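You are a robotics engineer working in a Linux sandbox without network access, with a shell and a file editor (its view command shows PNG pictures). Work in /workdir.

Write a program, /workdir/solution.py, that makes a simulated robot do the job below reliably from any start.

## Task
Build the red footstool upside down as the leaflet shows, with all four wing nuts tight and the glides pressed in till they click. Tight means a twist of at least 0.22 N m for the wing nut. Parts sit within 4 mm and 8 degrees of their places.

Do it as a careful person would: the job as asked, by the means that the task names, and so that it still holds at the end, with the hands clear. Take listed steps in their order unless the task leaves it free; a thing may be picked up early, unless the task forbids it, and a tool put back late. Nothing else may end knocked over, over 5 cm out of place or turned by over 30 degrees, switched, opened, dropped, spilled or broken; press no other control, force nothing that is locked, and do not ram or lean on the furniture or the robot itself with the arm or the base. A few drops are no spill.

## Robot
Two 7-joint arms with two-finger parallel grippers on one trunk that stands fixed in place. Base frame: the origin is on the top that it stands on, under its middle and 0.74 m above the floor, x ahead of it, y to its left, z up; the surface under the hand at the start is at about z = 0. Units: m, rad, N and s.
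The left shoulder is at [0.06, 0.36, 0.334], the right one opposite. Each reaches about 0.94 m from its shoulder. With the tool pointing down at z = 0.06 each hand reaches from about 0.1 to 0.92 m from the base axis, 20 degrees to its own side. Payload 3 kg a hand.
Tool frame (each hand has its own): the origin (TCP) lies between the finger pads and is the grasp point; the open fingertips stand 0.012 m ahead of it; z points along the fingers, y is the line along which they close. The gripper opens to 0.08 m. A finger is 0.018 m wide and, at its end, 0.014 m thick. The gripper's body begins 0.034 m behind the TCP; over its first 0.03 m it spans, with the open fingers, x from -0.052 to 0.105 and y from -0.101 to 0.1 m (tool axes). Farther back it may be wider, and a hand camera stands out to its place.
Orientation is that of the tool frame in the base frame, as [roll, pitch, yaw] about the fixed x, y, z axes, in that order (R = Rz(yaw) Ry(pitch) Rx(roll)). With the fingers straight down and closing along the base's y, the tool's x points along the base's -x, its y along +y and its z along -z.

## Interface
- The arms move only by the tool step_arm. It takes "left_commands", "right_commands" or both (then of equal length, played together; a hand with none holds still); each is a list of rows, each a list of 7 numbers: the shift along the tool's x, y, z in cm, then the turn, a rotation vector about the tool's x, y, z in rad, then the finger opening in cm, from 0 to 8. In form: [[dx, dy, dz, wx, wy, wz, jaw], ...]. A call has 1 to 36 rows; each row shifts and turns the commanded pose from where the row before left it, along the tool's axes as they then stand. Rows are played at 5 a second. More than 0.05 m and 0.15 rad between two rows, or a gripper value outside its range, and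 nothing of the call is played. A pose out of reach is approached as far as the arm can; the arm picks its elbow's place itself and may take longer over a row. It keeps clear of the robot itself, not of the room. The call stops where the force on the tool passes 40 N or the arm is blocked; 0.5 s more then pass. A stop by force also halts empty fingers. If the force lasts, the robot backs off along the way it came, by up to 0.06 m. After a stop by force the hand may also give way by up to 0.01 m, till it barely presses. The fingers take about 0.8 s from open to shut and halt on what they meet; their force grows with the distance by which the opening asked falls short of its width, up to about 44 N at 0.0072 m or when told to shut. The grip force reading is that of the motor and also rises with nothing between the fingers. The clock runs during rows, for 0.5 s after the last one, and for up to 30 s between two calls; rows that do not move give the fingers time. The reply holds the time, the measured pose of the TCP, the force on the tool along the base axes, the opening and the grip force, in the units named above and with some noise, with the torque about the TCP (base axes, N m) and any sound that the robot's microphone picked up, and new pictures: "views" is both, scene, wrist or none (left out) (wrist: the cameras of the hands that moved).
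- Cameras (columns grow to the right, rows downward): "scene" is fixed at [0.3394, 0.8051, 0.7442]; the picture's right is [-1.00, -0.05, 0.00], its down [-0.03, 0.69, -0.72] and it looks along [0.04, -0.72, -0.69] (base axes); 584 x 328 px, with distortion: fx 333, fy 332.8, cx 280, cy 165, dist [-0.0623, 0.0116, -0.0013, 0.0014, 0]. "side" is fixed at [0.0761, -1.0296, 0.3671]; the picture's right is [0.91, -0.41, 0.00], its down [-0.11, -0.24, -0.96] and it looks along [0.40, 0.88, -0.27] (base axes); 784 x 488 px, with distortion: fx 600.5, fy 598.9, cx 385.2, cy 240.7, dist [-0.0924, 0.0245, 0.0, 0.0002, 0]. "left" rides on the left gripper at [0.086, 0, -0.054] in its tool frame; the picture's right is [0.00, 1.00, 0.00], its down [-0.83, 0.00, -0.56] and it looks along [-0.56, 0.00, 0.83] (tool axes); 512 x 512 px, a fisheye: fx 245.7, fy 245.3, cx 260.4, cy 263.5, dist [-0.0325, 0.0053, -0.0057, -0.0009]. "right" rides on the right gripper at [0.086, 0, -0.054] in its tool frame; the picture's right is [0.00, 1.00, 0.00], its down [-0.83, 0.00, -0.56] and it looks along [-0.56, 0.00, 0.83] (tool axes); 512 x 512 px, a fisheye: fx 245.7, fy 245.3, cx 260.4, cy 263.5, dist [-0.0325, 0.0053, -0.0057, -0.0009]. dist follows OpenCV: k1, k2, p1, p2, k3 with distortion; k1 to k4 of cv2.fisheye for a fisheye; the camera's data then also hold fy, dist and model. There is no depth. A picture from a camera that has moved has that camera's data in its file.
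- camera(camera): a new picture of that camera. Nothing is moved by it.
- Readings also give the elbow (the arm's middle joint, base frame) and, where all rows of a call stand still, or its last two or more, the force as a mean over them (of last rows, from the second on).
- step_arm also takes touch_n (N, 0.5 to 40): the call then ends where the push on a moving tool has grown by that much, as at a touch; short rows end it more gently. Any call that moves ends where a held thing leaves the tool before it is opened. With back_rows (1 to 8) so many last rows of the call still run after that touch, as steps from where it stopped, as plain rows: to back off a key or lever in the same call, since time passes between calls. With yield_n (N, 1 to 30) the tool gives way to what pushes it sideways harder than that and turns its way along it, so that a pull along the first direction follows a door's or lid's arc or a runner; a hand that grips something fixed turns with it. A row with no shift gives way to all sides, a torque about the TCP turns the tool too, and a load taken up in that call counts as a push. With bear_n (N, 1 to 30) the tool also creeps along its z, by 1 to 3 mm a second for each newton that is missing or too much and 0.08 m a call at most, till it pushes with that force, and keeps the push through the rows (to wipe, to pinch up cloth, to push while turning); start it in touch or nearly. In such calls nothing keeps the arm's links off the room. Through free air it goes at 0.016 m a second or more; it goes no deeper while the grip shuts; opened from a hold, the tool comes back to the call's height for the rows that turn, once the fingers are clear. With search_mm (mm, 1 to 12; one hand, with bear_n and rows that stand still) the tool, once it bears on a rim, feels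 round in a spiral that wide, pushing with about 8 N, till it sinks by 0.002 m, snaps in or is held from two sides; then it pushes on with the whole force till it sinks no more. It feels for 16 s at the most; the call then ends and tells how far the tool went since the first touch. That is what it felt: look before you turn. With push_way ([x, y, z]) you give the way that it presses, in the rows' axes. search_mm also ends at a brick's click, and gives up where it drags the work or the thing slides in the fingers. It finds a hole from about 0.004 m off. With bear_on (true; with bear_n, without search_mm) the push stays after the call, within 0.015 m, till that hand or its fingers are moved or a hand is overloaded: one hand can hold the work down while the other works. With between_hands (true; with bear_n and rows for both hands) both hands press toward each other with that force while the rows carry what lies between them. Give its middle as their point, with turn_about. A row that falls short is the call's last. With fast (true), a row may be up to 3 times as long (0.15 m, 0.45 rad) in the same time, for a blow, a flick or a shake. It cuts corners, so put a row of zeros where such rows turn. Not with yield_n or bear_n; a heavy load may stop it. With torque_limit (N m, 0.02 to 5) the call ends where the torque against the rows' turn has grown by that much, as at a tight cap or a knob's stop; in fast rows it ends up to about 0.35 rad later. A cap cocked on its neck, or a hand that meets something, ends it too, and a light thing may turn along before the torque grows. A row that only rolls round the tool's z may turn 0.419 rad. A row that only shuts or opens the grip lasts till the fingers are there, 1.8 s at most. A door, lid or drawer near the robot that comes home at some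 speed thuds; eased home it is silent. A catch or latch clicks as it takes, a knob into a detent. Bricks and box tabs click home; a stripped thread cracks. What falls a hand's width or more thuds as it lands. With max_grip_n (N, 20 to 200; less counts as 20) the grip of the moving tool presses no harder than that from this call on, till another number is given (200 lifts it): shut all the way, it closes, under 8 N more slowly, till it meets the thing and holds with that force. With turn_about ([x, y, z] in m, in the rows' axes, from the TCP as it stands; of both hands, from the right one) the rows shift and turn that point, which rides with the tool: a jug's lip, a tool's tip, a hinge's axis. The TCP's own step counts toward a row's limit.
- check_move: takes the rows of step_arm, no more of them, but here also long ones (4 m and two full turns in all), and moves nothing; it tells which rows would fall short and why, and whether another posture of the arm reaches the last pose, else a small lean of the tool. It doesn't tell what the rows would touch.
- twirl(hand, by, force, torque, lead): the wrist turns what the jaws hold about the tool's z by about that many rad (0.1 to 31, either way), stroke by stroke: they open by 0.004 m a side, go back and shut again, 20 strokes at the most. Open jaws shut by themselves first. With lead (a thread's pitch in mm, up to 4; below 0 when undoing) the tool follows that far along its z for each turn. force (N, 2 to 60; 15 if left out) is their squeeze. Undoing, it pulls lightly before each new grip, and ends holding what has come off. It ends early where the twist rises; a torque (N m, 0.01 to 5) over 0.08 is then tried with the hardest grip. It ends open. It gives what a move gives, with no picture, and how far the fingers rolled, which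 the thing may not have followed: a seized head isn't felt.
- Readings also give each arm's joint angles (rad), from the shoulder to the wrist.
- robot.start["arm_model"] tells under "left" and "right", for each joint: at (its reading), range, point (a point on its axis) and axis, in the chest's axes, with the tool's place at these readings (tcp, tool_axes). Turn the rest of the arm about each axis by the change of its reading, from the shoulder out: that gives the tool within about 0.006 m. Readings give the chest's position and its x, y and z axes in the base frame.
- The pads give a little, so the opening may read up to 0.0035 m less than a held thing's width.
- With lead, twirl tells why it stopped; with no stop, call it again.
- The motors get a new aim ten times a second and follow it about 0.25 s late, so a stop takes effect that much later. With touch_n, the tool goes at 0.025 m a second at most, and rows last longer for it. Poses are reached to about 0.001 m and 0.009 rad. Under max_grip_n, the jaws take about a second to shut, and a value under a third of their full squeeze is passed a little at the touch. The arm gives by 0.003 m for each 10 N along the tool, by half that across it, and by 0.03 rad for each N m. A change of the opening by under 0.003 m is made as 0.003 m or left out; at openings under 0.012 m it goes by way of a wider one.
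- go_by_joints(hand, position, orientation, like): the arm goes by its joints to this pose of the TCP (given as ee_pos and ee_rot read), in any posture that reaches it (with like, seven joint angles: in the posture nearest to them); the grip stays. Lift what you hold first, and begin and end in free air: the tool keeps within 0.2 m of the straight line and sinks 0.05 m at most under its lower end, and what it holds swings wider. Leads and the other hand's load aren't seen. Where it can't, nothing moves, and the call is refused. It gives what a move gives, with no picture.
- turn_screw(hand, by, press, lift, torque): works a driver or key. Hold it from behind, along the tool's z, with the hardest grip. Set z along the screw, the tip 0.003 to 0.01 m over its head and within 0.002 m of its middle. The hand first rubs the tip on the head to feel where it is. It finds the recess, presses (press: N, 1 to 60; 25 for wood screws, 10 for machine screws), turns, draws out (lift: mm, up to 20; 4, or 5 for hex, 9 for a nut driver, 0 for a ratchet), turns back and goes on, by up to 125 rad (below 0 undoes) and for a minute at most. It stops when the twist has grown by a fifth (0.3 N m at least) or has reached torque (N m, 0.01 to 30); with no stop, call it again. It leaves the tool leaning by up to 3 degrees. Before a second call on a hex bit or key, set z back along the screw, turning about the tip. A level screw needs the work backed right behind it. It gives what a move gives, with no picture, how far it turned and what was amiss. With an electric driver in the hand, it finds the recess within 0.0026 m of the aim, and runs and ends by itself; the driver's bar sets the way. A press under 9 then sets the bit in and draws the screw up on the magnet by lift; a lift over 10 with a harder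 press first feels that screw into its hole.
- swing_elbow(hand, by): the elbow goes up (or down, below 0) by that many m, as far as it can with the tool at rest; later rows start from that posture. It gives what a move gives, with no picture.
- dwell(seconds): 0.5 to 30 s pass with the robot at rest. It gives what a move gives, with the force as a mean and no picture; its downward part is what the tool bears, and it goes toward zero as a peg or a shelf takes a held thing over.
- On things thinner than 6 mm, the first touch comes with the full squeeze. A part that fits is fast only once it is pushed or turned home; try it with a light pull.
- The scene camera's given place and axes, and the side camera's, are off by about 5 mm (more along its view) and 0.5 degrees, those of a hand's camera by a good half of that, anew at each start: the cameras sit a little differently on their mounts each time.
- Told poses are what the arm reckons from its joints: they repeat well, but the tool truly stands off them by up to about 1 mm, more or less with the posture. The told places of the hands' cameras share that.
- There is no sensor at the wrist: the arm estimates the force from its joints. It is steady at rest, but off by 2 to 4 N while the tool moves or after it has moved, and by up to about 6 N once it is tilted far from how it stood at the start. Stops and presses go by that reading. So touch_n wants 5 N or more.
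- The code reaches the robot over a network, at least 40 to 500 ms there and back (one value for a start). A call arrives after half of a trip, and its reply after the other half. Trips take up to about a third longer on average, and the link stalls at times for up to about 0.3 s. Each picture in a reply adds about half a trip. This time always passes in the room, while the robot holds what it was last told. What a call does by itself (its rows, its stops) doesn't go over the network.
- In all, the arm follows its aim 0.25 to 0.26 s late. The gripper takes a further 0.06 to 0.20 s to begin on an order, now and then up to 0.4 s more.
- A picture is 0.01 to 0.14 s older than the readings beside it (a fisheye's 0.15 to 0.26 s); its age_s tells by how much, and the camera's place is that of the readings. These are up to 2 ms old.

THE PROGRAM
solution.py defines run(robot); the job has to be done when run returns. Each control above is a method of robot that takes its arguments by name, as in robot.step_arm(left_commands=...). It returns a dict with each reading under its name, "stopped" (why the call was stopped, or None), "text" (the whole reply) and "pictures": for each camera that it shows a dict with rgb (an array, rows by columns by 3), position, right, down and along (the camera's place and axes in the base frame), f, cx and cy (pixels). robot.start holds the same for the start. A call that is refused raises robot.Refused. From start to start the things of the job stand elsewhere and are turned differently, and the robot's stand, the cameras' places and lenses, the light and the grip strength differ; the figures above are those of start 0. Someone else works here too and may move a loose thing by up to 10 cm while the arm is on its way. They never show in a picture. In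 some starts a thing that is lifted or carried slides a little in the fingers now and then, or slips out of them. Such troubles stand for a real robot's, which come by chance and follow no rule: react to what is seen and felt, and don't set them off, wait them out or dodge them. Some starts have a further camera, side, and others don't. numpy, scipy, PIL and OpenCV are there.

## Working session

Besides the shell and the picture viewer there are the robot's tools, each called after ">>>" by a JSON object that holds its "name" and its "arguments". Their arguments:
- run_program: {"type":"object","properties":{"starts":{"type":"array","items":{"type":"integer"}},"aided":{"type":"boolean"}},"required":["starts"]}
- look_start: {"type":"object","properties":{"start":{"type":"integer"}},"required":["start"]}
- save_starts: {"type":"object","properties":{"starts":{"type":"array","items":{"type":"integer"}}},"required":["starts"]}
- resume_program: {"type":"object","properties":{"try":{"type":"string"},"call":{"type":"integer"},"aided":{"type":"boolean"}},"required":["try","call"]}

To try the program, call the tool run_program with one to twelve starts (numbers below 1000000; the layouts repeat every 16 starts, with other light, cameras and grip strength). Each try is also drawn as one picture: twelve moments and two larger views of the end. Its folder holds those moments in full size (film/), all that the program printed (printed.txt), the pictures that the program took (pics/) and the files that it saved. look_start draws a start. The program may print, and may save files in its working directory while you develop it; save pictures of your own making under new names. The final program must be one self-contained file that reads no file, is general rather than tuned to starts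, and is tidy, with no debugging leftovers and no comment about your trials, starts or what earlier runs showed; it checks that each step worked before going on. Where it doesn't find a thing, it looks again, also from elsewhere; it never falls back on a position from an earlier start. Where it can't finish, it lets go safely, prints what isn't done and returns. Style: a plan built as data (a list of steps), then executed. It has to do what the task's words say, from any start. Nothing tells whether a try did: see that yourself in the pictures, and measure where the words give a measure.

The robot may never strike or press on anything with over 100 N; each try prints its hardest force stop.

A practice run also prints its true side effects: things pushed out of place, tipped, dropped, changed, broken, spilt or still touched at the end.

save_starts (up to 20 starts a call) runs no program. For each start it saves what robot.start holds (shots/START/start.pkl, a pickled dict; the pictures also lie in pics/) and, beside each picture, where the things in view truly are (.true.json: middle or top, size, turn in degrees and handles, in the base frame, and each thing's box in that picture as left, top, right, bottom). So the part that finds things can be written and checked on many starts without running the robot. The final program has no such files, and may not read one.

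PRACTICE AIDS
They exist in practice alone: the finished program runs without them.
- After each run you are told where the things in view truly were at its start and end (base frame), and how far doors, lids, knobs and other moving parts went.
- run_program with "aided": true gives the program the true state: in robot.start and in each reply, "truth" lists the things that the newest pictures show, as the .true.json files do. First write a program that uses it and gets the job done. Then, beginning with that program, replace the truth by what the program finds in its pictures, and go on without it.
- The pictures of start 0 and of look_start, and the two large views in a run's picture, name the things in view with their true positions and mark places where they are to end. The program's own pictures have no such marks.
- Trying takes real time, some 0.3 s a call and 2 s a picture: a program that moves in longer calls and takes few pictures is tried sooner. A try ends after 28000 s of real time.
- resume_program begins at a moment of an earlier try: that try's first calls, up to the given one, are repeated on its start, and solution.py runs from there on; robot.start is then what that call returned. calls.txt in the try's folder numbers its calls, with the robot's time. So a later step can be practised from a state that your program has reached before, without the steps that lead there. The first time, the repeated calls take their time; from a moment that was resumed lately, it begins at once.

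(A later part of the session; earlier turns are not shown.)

```bash
cd /workdir
for s in 79 54; do echo "=== $s"; awk '/saved s0_1/{p=1} /saved s1_1/{p=0} p' runs/036_start$s/log.txt | grep -E "^(--|!!|==)|SLID|REFUSED|OTHER|leant|refit long|held long|stopped" | grep -v "cannot be set aside\|: None" | cut -c1-210 | head -48; done
```

```text
=== 79
== saved s0_1 at call 35, cpu 43 t101 mem 376
-- loosen wing nut [ 74.59 -57.96  10.88]
-- aside glide: l1.4 x0 z26 p-20 w24 from [ 35. -74.  -0.] SPOT tilt0 to [540. 340.   0.] (0.5s)
  SLID [ 2.18  0.2  -3.17] [ 0.09 -1.94 -0.14] score 0.65
#60 t164.0 l step_ar left_=9 touch=6 p [539.6 343.3  26.1] F [ 1.8  2.3 -1.4] M [-0.43  0.33  0.23] w22.2 g42.2 stopped in row 7 (left hand): TOUCH 
-- loosen wing nut [ 74.59 -57.96  10.88]
-- aside wing nut: l3.3 x0 z18 p-30 w14 from [ 75. -58.  -0.] SPOT tilt0 to [500. 280.   0.] (0.4s)
!! TROUBLE the wing nut is not where it was < _loosen loosen put_aside take see
-- review [ 74.6 -58.1  83.4]
-- loosen wing nut [ 137.51 -243.96   10.89]
-- rake long rail: r12.3 x-22 z41 p-40 w16 d4 from [ 475. -388.    0.] SPOT tilt90 to [ 127. -273.   94.] (8.2s) [-52.56  91.07   0.  ] result [  87.53 -157.35   -0.  ]
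  refit long rail score 0.53 at [ 473.54 -388.91    0.03] yaw 94.1 tilt 0.0 moved [-0.89  1.19  0.01] [-0.    0.   -0.01]
  refit long rail score 0.37 at [ 473.94 -388.53    0.03] yaw 93.8 tilt 0.0 moved [ 0.35 -0.42 -0.  ] [-0.   -0.   -0.26]
!! TROUBLE the long rail is not where it was < _loosen loosen rake take see
-- review [ 474.7 -410.6   71. ]
  refit long rail score 0.71 at [ 414.84 -425.      0.08] yaw 93.0 tilt 0.0 moved [-0.51  0.84  0.04] [0.01 0.   0.14]
  refit long cleat score 0.80 at [ 278.52 -449.23    0.01] yaw 93.4 tilt 0.0 moved [-0.49  0.65  0.01] [ 0.   -0.   -0.04]
-- loosen wing nut [ 137.51 -243.96   10.89]
-- rake long rail: l11.1 x-15 z41 p-40 w16 d4 from [ 474. -388.    0.] SPOT tilt90 to [ 127. -273.   94.] (6.6s) [-52.56  91.07   0.  ] result [  87.53 -157.35   -0.  ]
  refit long rail score 0.77 at [ 474.4  -387.41    0.05] yaw -86.0 tilt 0.0 moved [-0.93  0.44 -0.  ] [-0.   -0.   -0.26]
  refit long rail score 0.44 at [ 474.88 -387.44    0.05] yaw -85.8 tilt 0.0 moved [ 0.07  0.47 -0.01] [ 0.   -0.    0.22]
!! TROUBLE the long rail is not where it was < _loosen loosen rake take see
-- review [ 473.8 -372.5   70.7]
  refit long rail score 0.71 at [ 415.59 -424.64    0.12] yaw 92.9 tilt 0.0 moved [ 0.32 -0.77  0.04] [ 0.    0.   -0.06]
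-- loosen wing nut [ 137.51 -243.96   10.89]
-- rake long rail: r12.0 x-22 z41 p-40 w16 d4 from [ 475. -388.    0.] SPOT tilt90 to [ 127. -273.   94.] (8.6s) [-52.56  91.07   0.  ] result [  87.53 -157.35   -0.  ]
  refit long rail score 0.53 at [ 473.53 -388.77    0.02] yaw 94.1 tilt 0.0 moved [-1.    1.21  0.01] [-0.    0.    0.06]
  refit long rail score 0.41 at [ 474.91 -388.73    0.03] yaw 93.2 tilt 0.0 moved [-0.06 -1.38  0.01] [-0.    0.   -0.89]
!! TROUBLE the long rail is not where it was < _loosen loosen rake take see
-- review [ 475.6 -410.2   71.1]
  refit long rail score 0.76 at [ 415.05 -424.94    0.17] yaw 93.0 tilt 0.0 moved [-0.27  0.55  0.05] [-0.    0.    0.11]
-- loosen wing nut [ 137.51 -243.96   10.89]
-- rake long rail: r12.0 x-22 z41 p-40 w16 d4 from [ 415. -425.    0.] SPOT tilt90 to [ 127. -273.   94.] (7.8s) [-52.56  91.07   0.  ] result [  87.53 -157.35   -0.  ]
  refit long rail score 0.48 at [ 414.46 -425.37    0.17] yaw 93.0 tilt 0.0 moved [-0.39  0.62  0.  ] [-0.   -0.   -0.01]
!! TROUBLE the long rail is not where it was < _loosen loosen rake take see
-- review [ 416.4 -447.1  106.4]
  refit long rail score 0.70 at [ 474.17 -388.06    0.08] yaw 94.1 tilt 0.0 moved [0.07 0.06 0.04] [-0.01 -0.   -0.07]
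  refit long cleat score 0.82 at [ 278.68 -449.03    0.02] yaw 93.4 tilt 0.0 moved [ 0.19 -0.17  0.01] [ 0. -0. -0.]
-- loosen wing nut [ 137.51 -243.96   10.89]
-- rake long rail: l11.1 x-15 z41 p-40 w16 d4 from [ 415. -425.    0.] SPOT tilt90 to [ 127. -273.   94.] (7.6s) [-52.56  91.07   0.  ] result [  87.53 -157.35   -0.  ]
  refit long rail score 0.79 at [ 415.7  -423.99    0.04] yaw -87.2 tilt 0.0 moved [-0.78  0.64 -0.01] [-0.    0.   -0.18]
  refit long rail score 0.46 at [ 416.56 -424.12    0.05] yaw -86.6 tilt 0.0 moved [0.18 0.86 0.  ] [-0.    0.    0.54]
!! TROUBLE the long rail is not where it was < _loosen loosen rake take see
-- review [ 415.6 -409.    70.8]
  refit long rail score 0.83 at [ 474.05 -386.67    0.07] yaw 94.0 tilt 0.0 moved [ 1.4   0.03 -0.  ] [-0.01 -0.   -0.07]
  refit long cleat score 0.89 at [ 279.33 -447.7     0.05] yaw 93.4 tilt 0.0 moved [ 1.29 -0.73  0.02] [-0.   -0.   -0.07]
-- loosen wing nut [ 137.51 -243.96   10.89]
-- rake long rail: l10.7 x-15 z41 p-40 w16 d4 from [ 415. -423.    0.] SPOT tilt90 to [ 127. -273.   94.] (7.7s) [-52.56  91.07   0.  ] result [  87.53 -157.35   -0.  ]
=== 54
== saved s0_1 at call 42, cpu 40 t118 mem 379
-- loosen short cleat [ 221.08 -392.63    5.91]
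-- aside short cleat: r6.3 x65 z16 p50 w24 from [ 221. -393.    0.] SPOT tilt0 to [ 600. -440.    0.] (0.4s)
#60 t160.8 r step_ar right=9 touch=6 p [ 543.  -471.6   16.2] F [-2.7  0.5 -0.6] M [-0.07 -0.12  0.21] w23.1 g44.7 stopped in row 9 (right hand): TOUCH 
-- loosen wing nut [157.41 295.83  10.89]
-- rake long rail: r10.8 x-3 z50 p-20 w16 d4 from [ 515. -244.   -0.] SPOT tilt90 to [133. 328.  94.] (12.7s) [  0.61 -75.     0.  ] result [157.99 225.83   0.01]
  refit long rail score 0.83 at [ 516.   -245.06   -0.03] yaw -74.9 tilt 0.0 moved [0.97 0.84 0.  ] [-0.   -0.   -0.07]
  refit long rail score 0.66 at [ 516.14 -245.12   -0.04] yaw -74.9 tilt 0.0 moved [ 0.1   0.12 -0.01] [ 0.    0.   -0.01]
  held long rail score 0.62 at [ 516.2  -246.73   65.69] yaw -75.0 tilt 1.1 moved [-1.81  0.64 -0.59] [ 1.29 -0.14 -0.2 ]
  SLID [-1.81  0.64 -0.59] [ 1.29 -0.14 -0.2 ] score 0.72
  held long rail score 0.14 at [142.8  323.59 159.1 ] yaw 31.7 tilt 87.9 moved [-1.82 -0.3   0.97] [-0.64 -1.29 -1.71]
!! TROUBLE the right hand fell short < <lambda> _loosen loosen rake reach
  held long rail score 0.15 at [138.68 328.68 167.39] yaw 99.9 tilt 90.7 moved [-0.26 -0.09 -0.42] [-0.15  0.89 -4.32]
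  SLID [-0.26 -0.09 -0.42] [-0.15  0.89 -4.32] score 0.25
-- review [187.5 328.4 172. ]
-- loosen long rail [310.37 257.26 294.76]
-- aside long rail: r0.5 x-5 z49 p-21 w16 held SPOT tilt0 to [ 600. -300.    0.] (0.3s)
  held long rail score 0.10 at [ 599.73 -300.02   64.85] yaw 59.7 tilt 0.3 moved [ 0.04 -0.23  0.11] [-0.44 -0.05  0.31]
#90 t255.2 r step_ar right=12 touch=10 p [ 599.1 -305.2   95.2] F [-0.1 -0.6 -1. ] M [ 0.01 -0.04  0.25] w15.0 g45.0 stopped in row 6 (right hand): TOUCH 
!! TROUBLE the right hand met something < loosen put_aside set_down feel reach
  held long rail score 0.10 at [ 599.51 -300.46   64.95] yaw 59.6 tilt 0.6 moved [ 0.37 -0.13  0.11] [-0.35 -0.28  0.56]
-- review [ 599.1 -305.2   95.2]
  refit long rail score 0.91 at [ 428.78 -280.13    0.03] yaw -84.9 tilt 0.0 moved [-0.02 -0.7   0.04] [-0.   -0.    0.01]
-- loosen long rail [ 568.03 -322.25  214.46]
-- aside long rail: r0.5 x-5 z49 p-21 w16 held SPOT tilt0 to [ 600. -300.    0.] (0.3s)
  held long rail score 0.10 at [ 599.29 -300.16   65.03] yaw 59.4 tilt 0.7 moved [ 0.31 -0.16  0.12] [-0.36 -0.23  0.69]
#101 t283.9 r step_ar right=12 touch=10 p [ 598.4 -305.2   93.1] F [-3.2 -1.2 -1.2] M [ 0.25 -0.19  0.17] w15.0 g45.0 stopped in row 7 (right hand): TOUCH 
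!! TROUBLE the right hand met something < loosen put_aside set_down feel reach
  held long rail score 0.10 at [ 599.9  -299.49   64.27] yaw 59.4 tilt 0.8 moved [ 0.21 -0.19  0.23] [-0.41 -0.4   0.74]
-- review [ 598.4 -305.2   93.1]
#108 t298.1 r go_by_j  p [ 564.5 -337.9  244.7] F [-0.2 -0.4  0.7] M [ 0.1  -0.03  0.17] w0.0 g33.8 stopped (right hand): the held thing left the tool heard: thud
!! TROUBLE the long rail slipped out of the fingers < travel follow_path <genexpr> swing check_hold
-- review [ 564.5 -337.9  244.7]
  refit long rail score 0.85 at [ 429.15 -280.64    0.12] yaw -84.9 tilt 0.0 moved [0.55 0.33 0.08] [ 0.   -0.   -0.08]
-- loosen wing nut [157.47 293.96  10.9 ]
-- rake long rail: r11.4 x0 z41 p-20 w16 d4 from [ 570. -326.    0.] SPOT tilt90 to [159. 330.  94.] (13.4s) [-105.53 -109.9     0.  ] result [ 60.5  192.98   0.01]
  refit long rail score 0.82 at [ 570.91 -325.7     0.01] yaw 32.7 tilt 0.0 moved [0.82 0.21 0.01] [-0.   -0.   -0.07]
  refit long rail score 0.86 at [ 570.7  -325.83    0.02] yaw 32.8 tilt 0.0 moved [-0.25  0.01  0.01] [-0.    0.    0.02]
  held long rail score 0.70 at [ 571.01 -324.94   65.31] yaw 32.5 tilt 0.7 moved [-0.22  0.42 -0.14] [ 0.54 -0.21  0.22]
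  held long rail score 0.69 at [160.12 330.64 163.14] yaw -120.2 tilt 89.9 moved [-0.22  0.28 -0.12] [-0.03  0.1  -0.11]
#129 t369.3 r step_ar right=31 touch=10 p [186.3 299.5  98.3] F [ 0.1  1.6 -4.3] M [-0.05  0.16  0.01] w15.6 g45.1 stopped in row 3 (right hand): TOUCH 
-- aside long rail: r0.4 x-0 z41 p-20 w17 held SPOT tilt0 to [ 600. -300.    0.] (0.6s)
  held long rail score 0.68 at [ 599.98 -299.59   64.76] yaw 60.2 tilt 0.4 moved [-0.09  0.17  0.39] [-0.39 -0.18 -0.02]
#137 t389.1 r step_ar right=9 touch=6 p [ 600.7 -301.5   41.5] F [-0.2  0.  -0.4] M [-0.1  -0.05  0.26] w15.6 g44.9 stopped in row 9 (right hand): TOUCH 
  refit long rail score 0.75 at [ 599.31 -300.96    0.01] yaw 60.2 tilt 0.0 moved [-1.17  0.12  0.01] [-0.  -0.   0.2]
-- review [ 60.5  192.98  10.9 ]
-- loosen wing nut [157.39 294.38  10.89]
-- rake long rail: r10.6 x0 z41 p30 w16 d4 from [ 599. -301.    0.] SPOT tilt90 to [157. 331.  94.] (13.1s) [ -98.25 -116.44    0.  ] result [ 67.1  187.39   0.  ]
```

```bash
cd /workdir; ls; wc -l src/*; ls runs | tail -20
```

```text
__pycache__
build.sh
data
dev
log.txt
pics
runs
shots
solution.py
src
src_old_0920
src_old_1010
src_old_1030
src_old_1350
src_old_1500
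src_old_1530
src_old_1630_fingerpush
start0
    85 src/00_head.py
    99 src/10_kin.py
   234 src/20_shapes.py
   116 src/25_parts.py
   199 src/30_room.py
   279 src/40_view.py
   266 src/45_find.py
   132 src/50_arm.py
   219 src/60_plan.py
   200 src/70_shop.py
    30 src/75_seats.py
    61 src/78_rake.py
   334 src/80_job.py
   186 src/85_nuts.py
    51 src/90_plan.py
  2491 total
032_start18
032_start20
032_start23
032_start30
033_start30
034_start32
034_start34
034_start36
034_start37
034_start39
034_start41
034_start45
035_start58
035_start63
036_start49
036_start51
036_start54
036_start56
036_start60
036_start79
```

```bash
cd /workdir; cat src/80_job.py
```

```text
# ---------------------------------------------------------------- taking parts and setting them in

HOPS = np.concatenate([np.zeros((2, 3)), ring(6)[[0, 3, 1, 4, 2, 5]] * 0.0013, ring(4) * 0.0025])
PADS = np.array([(x, 0, z) for x in (-7, 0, 7) for z in (-8, 0, 9)]) * MM
STANDS = {shape: [UPRIGHT] + [resting(shape, Y, angle) for angle in angles] for shape, angles in (
    (LEG, ()), (LONG_RAIL, (90, -90)), (NOTCHED_RAIL, (90, -90)), (LONG_CLEAT, ()), (SHORT_CLEAT, ()), (NUT, ()), (GLIDE, (50, 90)))}


class Builder(Workplace):
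    """Moves parts from the table into the stool."""

    def __init__(self, robot):
        super().__init__(robot)
        self.mishaps, self.clicked, self.upset = [], set(), False

    def target(self, seat):
        return (self.built[seat.base] if seat.base else self.top).T @ seat.T

    def sits(self, body, seat):
        T = inv(self.target(seat)) @ twins(body)[0]
        return any(np.less(gap(T, turned(Z, a * DEG)), (0.004, 0.2)).all() for a in seat.turns)

    def spots(self, body, any_rest=False):
        """Sites where a part may be set down to be taken anew: on free stretches of the table, a nut also on a leg."""
        shape, skyline = body.shape, Skyline([b for b in self.bodies + self.fixed if b is not self.active.held], self.arms)
        rests = RESTS.get(shape, [UPRIGHT] + LYING)
        present = min(rests, key=lambda rest: norm(rest[2, :3] - twins(body)[0][2, :3]))
        rests = STANDS[shape] + [present] * (any_rest and not any(np.allclose(present, rest) for rest in STANDS[shape]))
        xs, ys = np.arange(0.16, 0.62, 0.02), np.arange(self.ends[0] + 0.14, self.ends[1] - 0.14, 0.02)
        places, sites = np.stack(np.meshgrid(xs, ys, [0]), -1).reshape(-1, 3), []
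        tall, low = skyline.distances(0.04), skyline.distances(0.003)
        worth = np.minimum(tall, 2 * low).clip(max=0.15)[skyline.cells(places)] - 0.08 * np.abs(places[:, 1])
        for _ in range(5):
            place, cramped = places[worth.argmax()], 0.15 - tall[skyline.cells(places[worth.argmax()])].clip(max=0.15)
            worth[norm(places - place) < 0.15] = -2
            for rest, yaw in itertools.product(rests, ROUND):
                T = laid(shape, rest, place, yaw)
                if low[skyline.cells(apply(T, shape.cloud))].min() > 0.015:
                    sites += [Site(T, drop=drop, cost=drop / 0.012 + 0.6 * (rest is not UPRIGHT) + 20 * cramped * any_rest)
                              for drop in ((0, 0.006, 0.012, 0.018) if shape is GLIDE else (0, 0.003))]
        if shape is NUT and not any_rest:
            sites += [Site(self.built[seat].T @ seat_pose(0, 0, LEG_TOP, yaw), cost=0.4) for seat in LEG_SEATS for yaw in ROUND]
        return sites

    def planner(self, parts, bodies=None):
        return Planner({arm: self.room(arm, bodies) for arm in self.arms}, self.active, parts, self.mishaps)

    def choose(self, seats):
        """The next move towards one of the seats; parts that lie awkwardly go first, while there is most room."""
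        shape = seats[0].shape
        goals = [Site(self.target(seat) @ turned(Z, a * DEG), seat.high, drop, 10 * drop, seat=seat)
                 for seat in seats for a in seat.turns for drop in seat.drops]
        bodies = [self.active.held] if self.active.held else self.loose(shape)
        misplaced = [b for b in bodies if any(overlap(b, Body(shape, goal.T)) > 0.05 for goal in goals)]
        awkward = [b for b in bodies if twins(b)[0][2, 2] < 0.9]
        for group in [misplaced] if misplaced else [awkward, [b for b in bodies if b not in awkward]]:
            move = group and self.planner(group).best(goals, lambda: self.spots(group[0]))
            if move:
                return move
        return None

    def see(self, body, views):
        """Fits a loose part anew, which has to be about where it was."""
        free, others = ON_TABLE if on_table(body) else leeway(1.5, 1.5), [b for b in self.things if b is not body]
        seen = slid(self.refit(body, views, free, 3 * free), views, others, 3 * free)
        if seen.score < (0.5 if body.shape in (LONG_RAIL, LONG_CLEAT, SHORT_CLEAT) else 0.3):
            self.lose(body)
            raise Trouble(f'the {body.shape.name} is not where it was')
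        if body.shape is LEG:
            turn_to_slots(seen, views, others, bias=0.5)
        body.T, body.score = seen.T, seen.score

    def see_held(self, arm, view, carried=True):
        """Measures how the part sits in the fingers, where it may have slid and swung far if it was carried; tells how surely."""
        wide, shape = leeway((4, 0.4, 4), (0.7, 5, 1.5), arm.T), arm.held.shape
        best = self.refit(arm.held, [view], leeway((1.5, 0.4, 1), (0.7, 1.5, 1.5), arm.T), wide)
        down, others = unit(-arm.T[2, :3] * (1, 0, 1)), [b for b in self.things if b is not arm.held]
        best = slid(best, [view], others, wide) if carried else best
        best.score += 0.1
        for slide, swing in itertools.product((0, 0.011, 0.022), (0, -0.27, 0.27)) if carried and shape.colour == 'wood' else ():
            in_hand = turned(Y, swing) @ pose(down * slide) @ arm.in_hand
            if best.score < 0.85 and shape.solids.distance(apply(inv(in_hand), PADS)).min() < 0:
                best = max(best, fit(Body(shape, arm.T @ in_hand), [view], others, wide), key=lambda b: b.score)
        for angle in range(-48, 49, 8) if carried and shape is NUT else ():  # the jaws turn its wings
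            best = max(best, fit(Body(shape, arm.held.T @ turned(Z, angle * DEG)), [view], others, wide), key=lambda b: b.score)
        if best.score > 0.25:
            arm.held.T, arm.in_hand = best.T, inv(arm.T) @ best.T
        return best.score

    def take(self, move):
        """Takes a part and lifts it; tells False, with nothing done, where it stands too far from where it was thought to."""
        arm, grasp, site = move.arm, move.grasp, move.start.site
        body, site.body.T = site.body, site.T
        arm.fingers(grasp.width + SPARE)
        self.travel(arm, move.start.posture)
        for high in (0.03, 0):
            self.see(body, [self.look(arm)])
            if np.greater(gap(body.T @ grasp.T, site.T @ grasp.T), (0.006, 0.15)).any():
                self.mishaps.append(site.T @ grasp.T)
                arm.rise()
                return False
            arm.feel(raised(body.T @ grasp.T, high))
        arm.fingers(0)
        if arm.empty or not 0.6 * (HUB_LOW * MM if body.shape is NUT else grasp.width) < arm.width < grasp.width + 0.004:
            raise Trouble(f'the fingers missed the {body.shape.name}')
        arm.held, arm.in_hand = body, inv(grasp.T)
        arm.rise()
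        if self.see_held(arm, self.look(arm)) < 0.35 and body.shape.colour == 'wood':
            arm.move(site.T @ grasp.T, 0.02, touch_n=8)
            self.leave(arm, site.T)
            raise Trouble(f'the {body.shape.name} did not sit in the fingers as it should')
        return True

    def leave(self, arm, T):
        """Lets go of the held part, withdraws, and looks whether it stays in this pose."""
        body = arm.held
        arm.let_go()
        body.T = T
        arm.rise()
        return body, self.look(arm)

    def set_down(self, move):
        arm, site = move.arm, move.goal.site
        self.travel(arm, move.goal.posture)
        self.see_held(arm, self.look(arm))
        goal = site.T @ inv(arm.in_hand)
        arm.feel(raised(goal, site.drop + 0.008))
        arm.move(raised(goal, site.drop or -0.002), 0.006, touch_n=6)
        body, view = self.leave(arm, site.T)
        self.see(body, [view])

    def put_aside(self, body):
        """Takes a part, unless one is held already, and sets it down in the open."""
        body = self.active.held or body
        spots = self.spots(body, any_rest=True)
        move = spots and self.planner([body]).best(spots, list)
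        if not move:
            raise NoRoom(f'the {body.shape.name} cannot be set aside')
        if move.arm.held or self.take(move):
            self.set_down(move)

    def rake(self, part):
        """Pushes a part towards the open with the end of a rail or a cleat, and looks where it has got to."""
        nook = Nook(self.planner([part]))
        options = (([b for b in self.loose(shape) if b is not part], list(nook.sites(shape))) for shape in RAKES)
        move = next(filter(None, (rakes and sites and self.planner(rakes).best(sites, list) for rakes, sites in options)), None)
        if not move:
            raise NoRoom(f'the {part.shape.name} cannot be raked out')
        arm, site = move.arm, move.goal.site
        if not self.take(move):
            return
        self.travel(arm, move.goal.posture)
        self.see_held(arm, self.look(arm))
        goal = raised(site.T, site.drop) @ inv(arm.in_hand)
        if np.less(gap(goal, site.T @ move.grasp.T), (0.03, 0.15)).all():
            arm.reach(raised(goal, move.goal.high), 0.05)
            arm.feel(goal)
            arm.move(pose(site.slide) @ goal, 0.025, touch_n=10)
            arm.move(pose(unit(site.slide) * -0.004) @ arm.aim)
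            arm.rise()
            part.T = site.result
            self.mishaps.append(goal)
        self.put_aside(arm.held)
        self.review(part.middle)

    def loosen(self, part):
        """Takes a step towards getting a part into the open: sets it or a neighbour aside, or rakes it out."""
        gaps = {b: part.shape.solids.distance(apply(inv(part.T) @ b.T, b.shape.cloud)).min() for b in self.loose(*PARTS)} | {part: -1}
        ways = [(gaps[b], self.put_aside, b) for b in gaps if gaps[b] < 0.15] + [(0.04, self.rake, part)]
        for _, action, body in sorted(ways, key=lambda way: way[0]):
            with contextlib.suppress(NoRoom):
                return action(body)
            if self.active.held:
                break
        raise NoRoom(f'the {part.shape.name} is out of reach')

    def make_room(self, targets):
        """Moves those parts to the open that are shut in, or that the stool would shut in."""
        given_up = []
        for _ in range(16):
            bodies = [Body(seat.shape, self.target(seat)) for seat in LEG_SEATS + LONG_RAIL_SEATS + NOTCHED_RAIL_SEATS]
            bodies += [b for b in self.bodies if b.shape not in PARTS]
            parts = (b for b in self.loose(*PARTS) if b not in given_up)
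            part = self.active.held or next((b for b in parts if self.planner([b], bodies + [b]).ease() > 4), None)
            if not part:
                break
            try:
                self.loosen(part)
            except NoRoom:
                given_up.append(part)
        return targets[0]

    def see_base(self, seat, view):
        """Fits anew what a seat belongs to."""
        seen = self.see_top([view])
        if seat.base:
            leg = self.refit(self.built[seat.base], [view], leeway((1.5, 1.5, 0.7), (0.7, 0.7, 1)))
            if leg.score > 0.4:
                self.built[seat.base].T, seen = leg.T, True
        if not seen:
            raise Trouble('the stool is not where it was')

    def push_in(self, arm, goal, seat, drop):
        """Lowers the held part into its seat by feel; tells whether it went in."""
        for force in (8, 20):
            arm.move(raised(goal, drop or -0.002 - force / 3000), 0.008, touch_n=force)
            high = arm.T[2, 3] - goal[2, 3]
            if seat.shape is NUT:
                arm.move(raised(arm.aim, 0.007), 0.005, touch_n=7)
                return arm.T[2, 3] - goal[2, 3] - high < 0.003 and abs(high) < 0.006
            if high < drop + 0.003 or high > seat.stages[-1] - 0.003:
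                break
        return high < drop + 0.003

    def wiggle_in(self, arm, goal, seat, stage):
        """Circles a long part down past an edge, on which it would swing unfelt; tells whether both its ends are in."""
        circle = [pose(way * 0.002) @ raised(goal, stage + 0.0025 - k * 0.0002) for k, way in enumerate(np.tile(ring(6), (5, 1)))]
        arm.play(circle + [raised(goal, stage - h) for h in (0.004, 0.005, 0.006)], touch_n=14)
        self.see_held(arm, self.look(arm), carried=False)
        ends = apply(inv(self.target(seat)) @ twins(arm.held)[0], np.outer((-1, 1), X * seat.shape.cloud[:, 0].max()))
        return ends[:, 2].max() < stage - 0.0025

    def insert(self, move):
        """Brings the held part into a seat, unless what is seen on the way calls for another plan."""
        arm, site, seat = move.arm, move.goal.site, move.goal.site.seat
        turn, stages, hops = inv(self.target(seat)) @ site.T, list(seat.stages), list(HOPS)

        def sight(carried):
            view = self.look(arm)
            self.see_held(arm, view, carried)
            self.see_base(seat, view)
            return aim()

        def aim():
            return pose(hops[0]) @ self.target(seat) @ turn @ inv(arm.in_hand)

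        def astray(goal, leeway):
            return np.greater(gap(goal, site.T @ move.grasp.T), leeway).any()

        self.travel(arm, move.goal.posture)
        goal, clicks = sight(carried=True), arm.clicks
        if astray(goal, (0.005, 0.08)):
            return
        arm.reach(raised(goal, move.goal.high + site.drop))
        arm.feel(raised(goal, stages[0] + 0.008))
        goal = sight(carried=True)
        while stages:
            if astray(goal, (0.008, 0.15)):
                return arm.rise()
            arm.feel(raised(goal, stages[0] + 0.004))
            if self.wiggle_in(arm, goal, seat, stages[0]) if seat.shape in LONG_PARTS else self.push_in(arm, goal, seat, site.drop):
                goal, stages = aim(), stages[1:]
                continue
            arm.reach(raised(goal, stages[0] + 0.005), 0.03)
            if len(hops) == 1:
                arm.rise()
                self.mishaps.append(site.T @ move.grasp.T)
                self.put_aside(arm.held)
                raise Trouble(f'the {seat.shape.name} does not go in')
            hops.pop(0)
            goal = sight(carried=False)
        if seat.shape in LONG_PARTS:
            self.push_in(arm, goal, seat, site.drop)
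        self.clicked |= {seat} if arm.clicks > clicks else set()
        body, view = self.leave(arm, self.target(seat) @ turn)
        self.see_base(seat, view)
        body.T = self.target(seat) @ turn
        if seat.shape is GLIDE:
            there = likeness('pale', view.read(view.project(body.middle + ring(8) * 0.003 + Z * 0.005))).mean() > 0.6
        else:
            seen = self.refit(body, [view], leeway((1, 1, 0.2), (0.3, 0.3, 1.5)))
            body.T, there = seen.T, seen.score > 0.33 or seat.shape is NUT
        if not there:
            self.lose(body)
            raise Trouble(f'the {seat.shape.name} is not to be seen in its place')

    def set_in(self, seats):
        """Fills one of the seats, and gives that seat once its part has been seen in it."""
        shape = seats[0].shape
        for attempt in range(10):
            if self.active.held and self.active.held.shape is not shape:
                self.put_aside(self.active.held)
            if not self.active.held:
                for body, seat in itertools.product(self.loose(shape), seats):
                    if self.sits(body, seat):
                        self.built[seat] = body
                        return seat
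                if self.lacks(shape) and not (attempt and self.loose(shape)):
                    self.find(shape, 3 if self.loose(shape) else 8)
                    continue
            if not self.loose(shape):
                raise Trouble(f'no {shape.name} is to be seen')
            move = self.choose(seats)
            if not move:
                self.loosen(self.active.held or self.loose(shape)[attempt % len(self.loose(shape))])
            elif move.arm.held or self.take(move):
                (self.insert if move.goal.site.seat else self.set_down)(move)
        raise Trouble(f'the {shape.name} does not get to its place')

    def lay_out(self, shapes):
        """Finds the top and the parts, and makes sure of the side on which each leg has its slots."""
        views = self.survey()
        for shape in PARTS:
            self.find(shape, 2)
        for leg in self.loose(LEG):
            if turn_to_slots(leg, views, self.things) < 0.6:
                turn_to_slots(leg, views + self.look_around(leg.middle), self.things)
        return shapes[0]

    def recover(self):
        """After trouble: frees the hand, withdraws it, and looks what has become of the things around it."""
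        arm, self.upset = self.active, False
        place = arm.T[:3, 3]
        if arm.held and arm.empty:
            self.lose(arm.held)
            arm.held = None
        elif arm.width > arm.opening + 0.002 and not arm.held:
            arm.let_go()
        if arm.ceiling > place[2] + 0.01:
            self.mishaps.append(arm.aim)
        arm.rise()
        if arm.held:
            self.see_held(arm, self.look(arm))
        if self.bodies:
            self.review(place)

    def stand_back(self, postures):
        """Sets down what a hand still holds, and parks both arms."""
        if self.active.held:
            self.put_aside(self.active.held)
        self.travel(self.active, postures[0])
        return postures[0]
```

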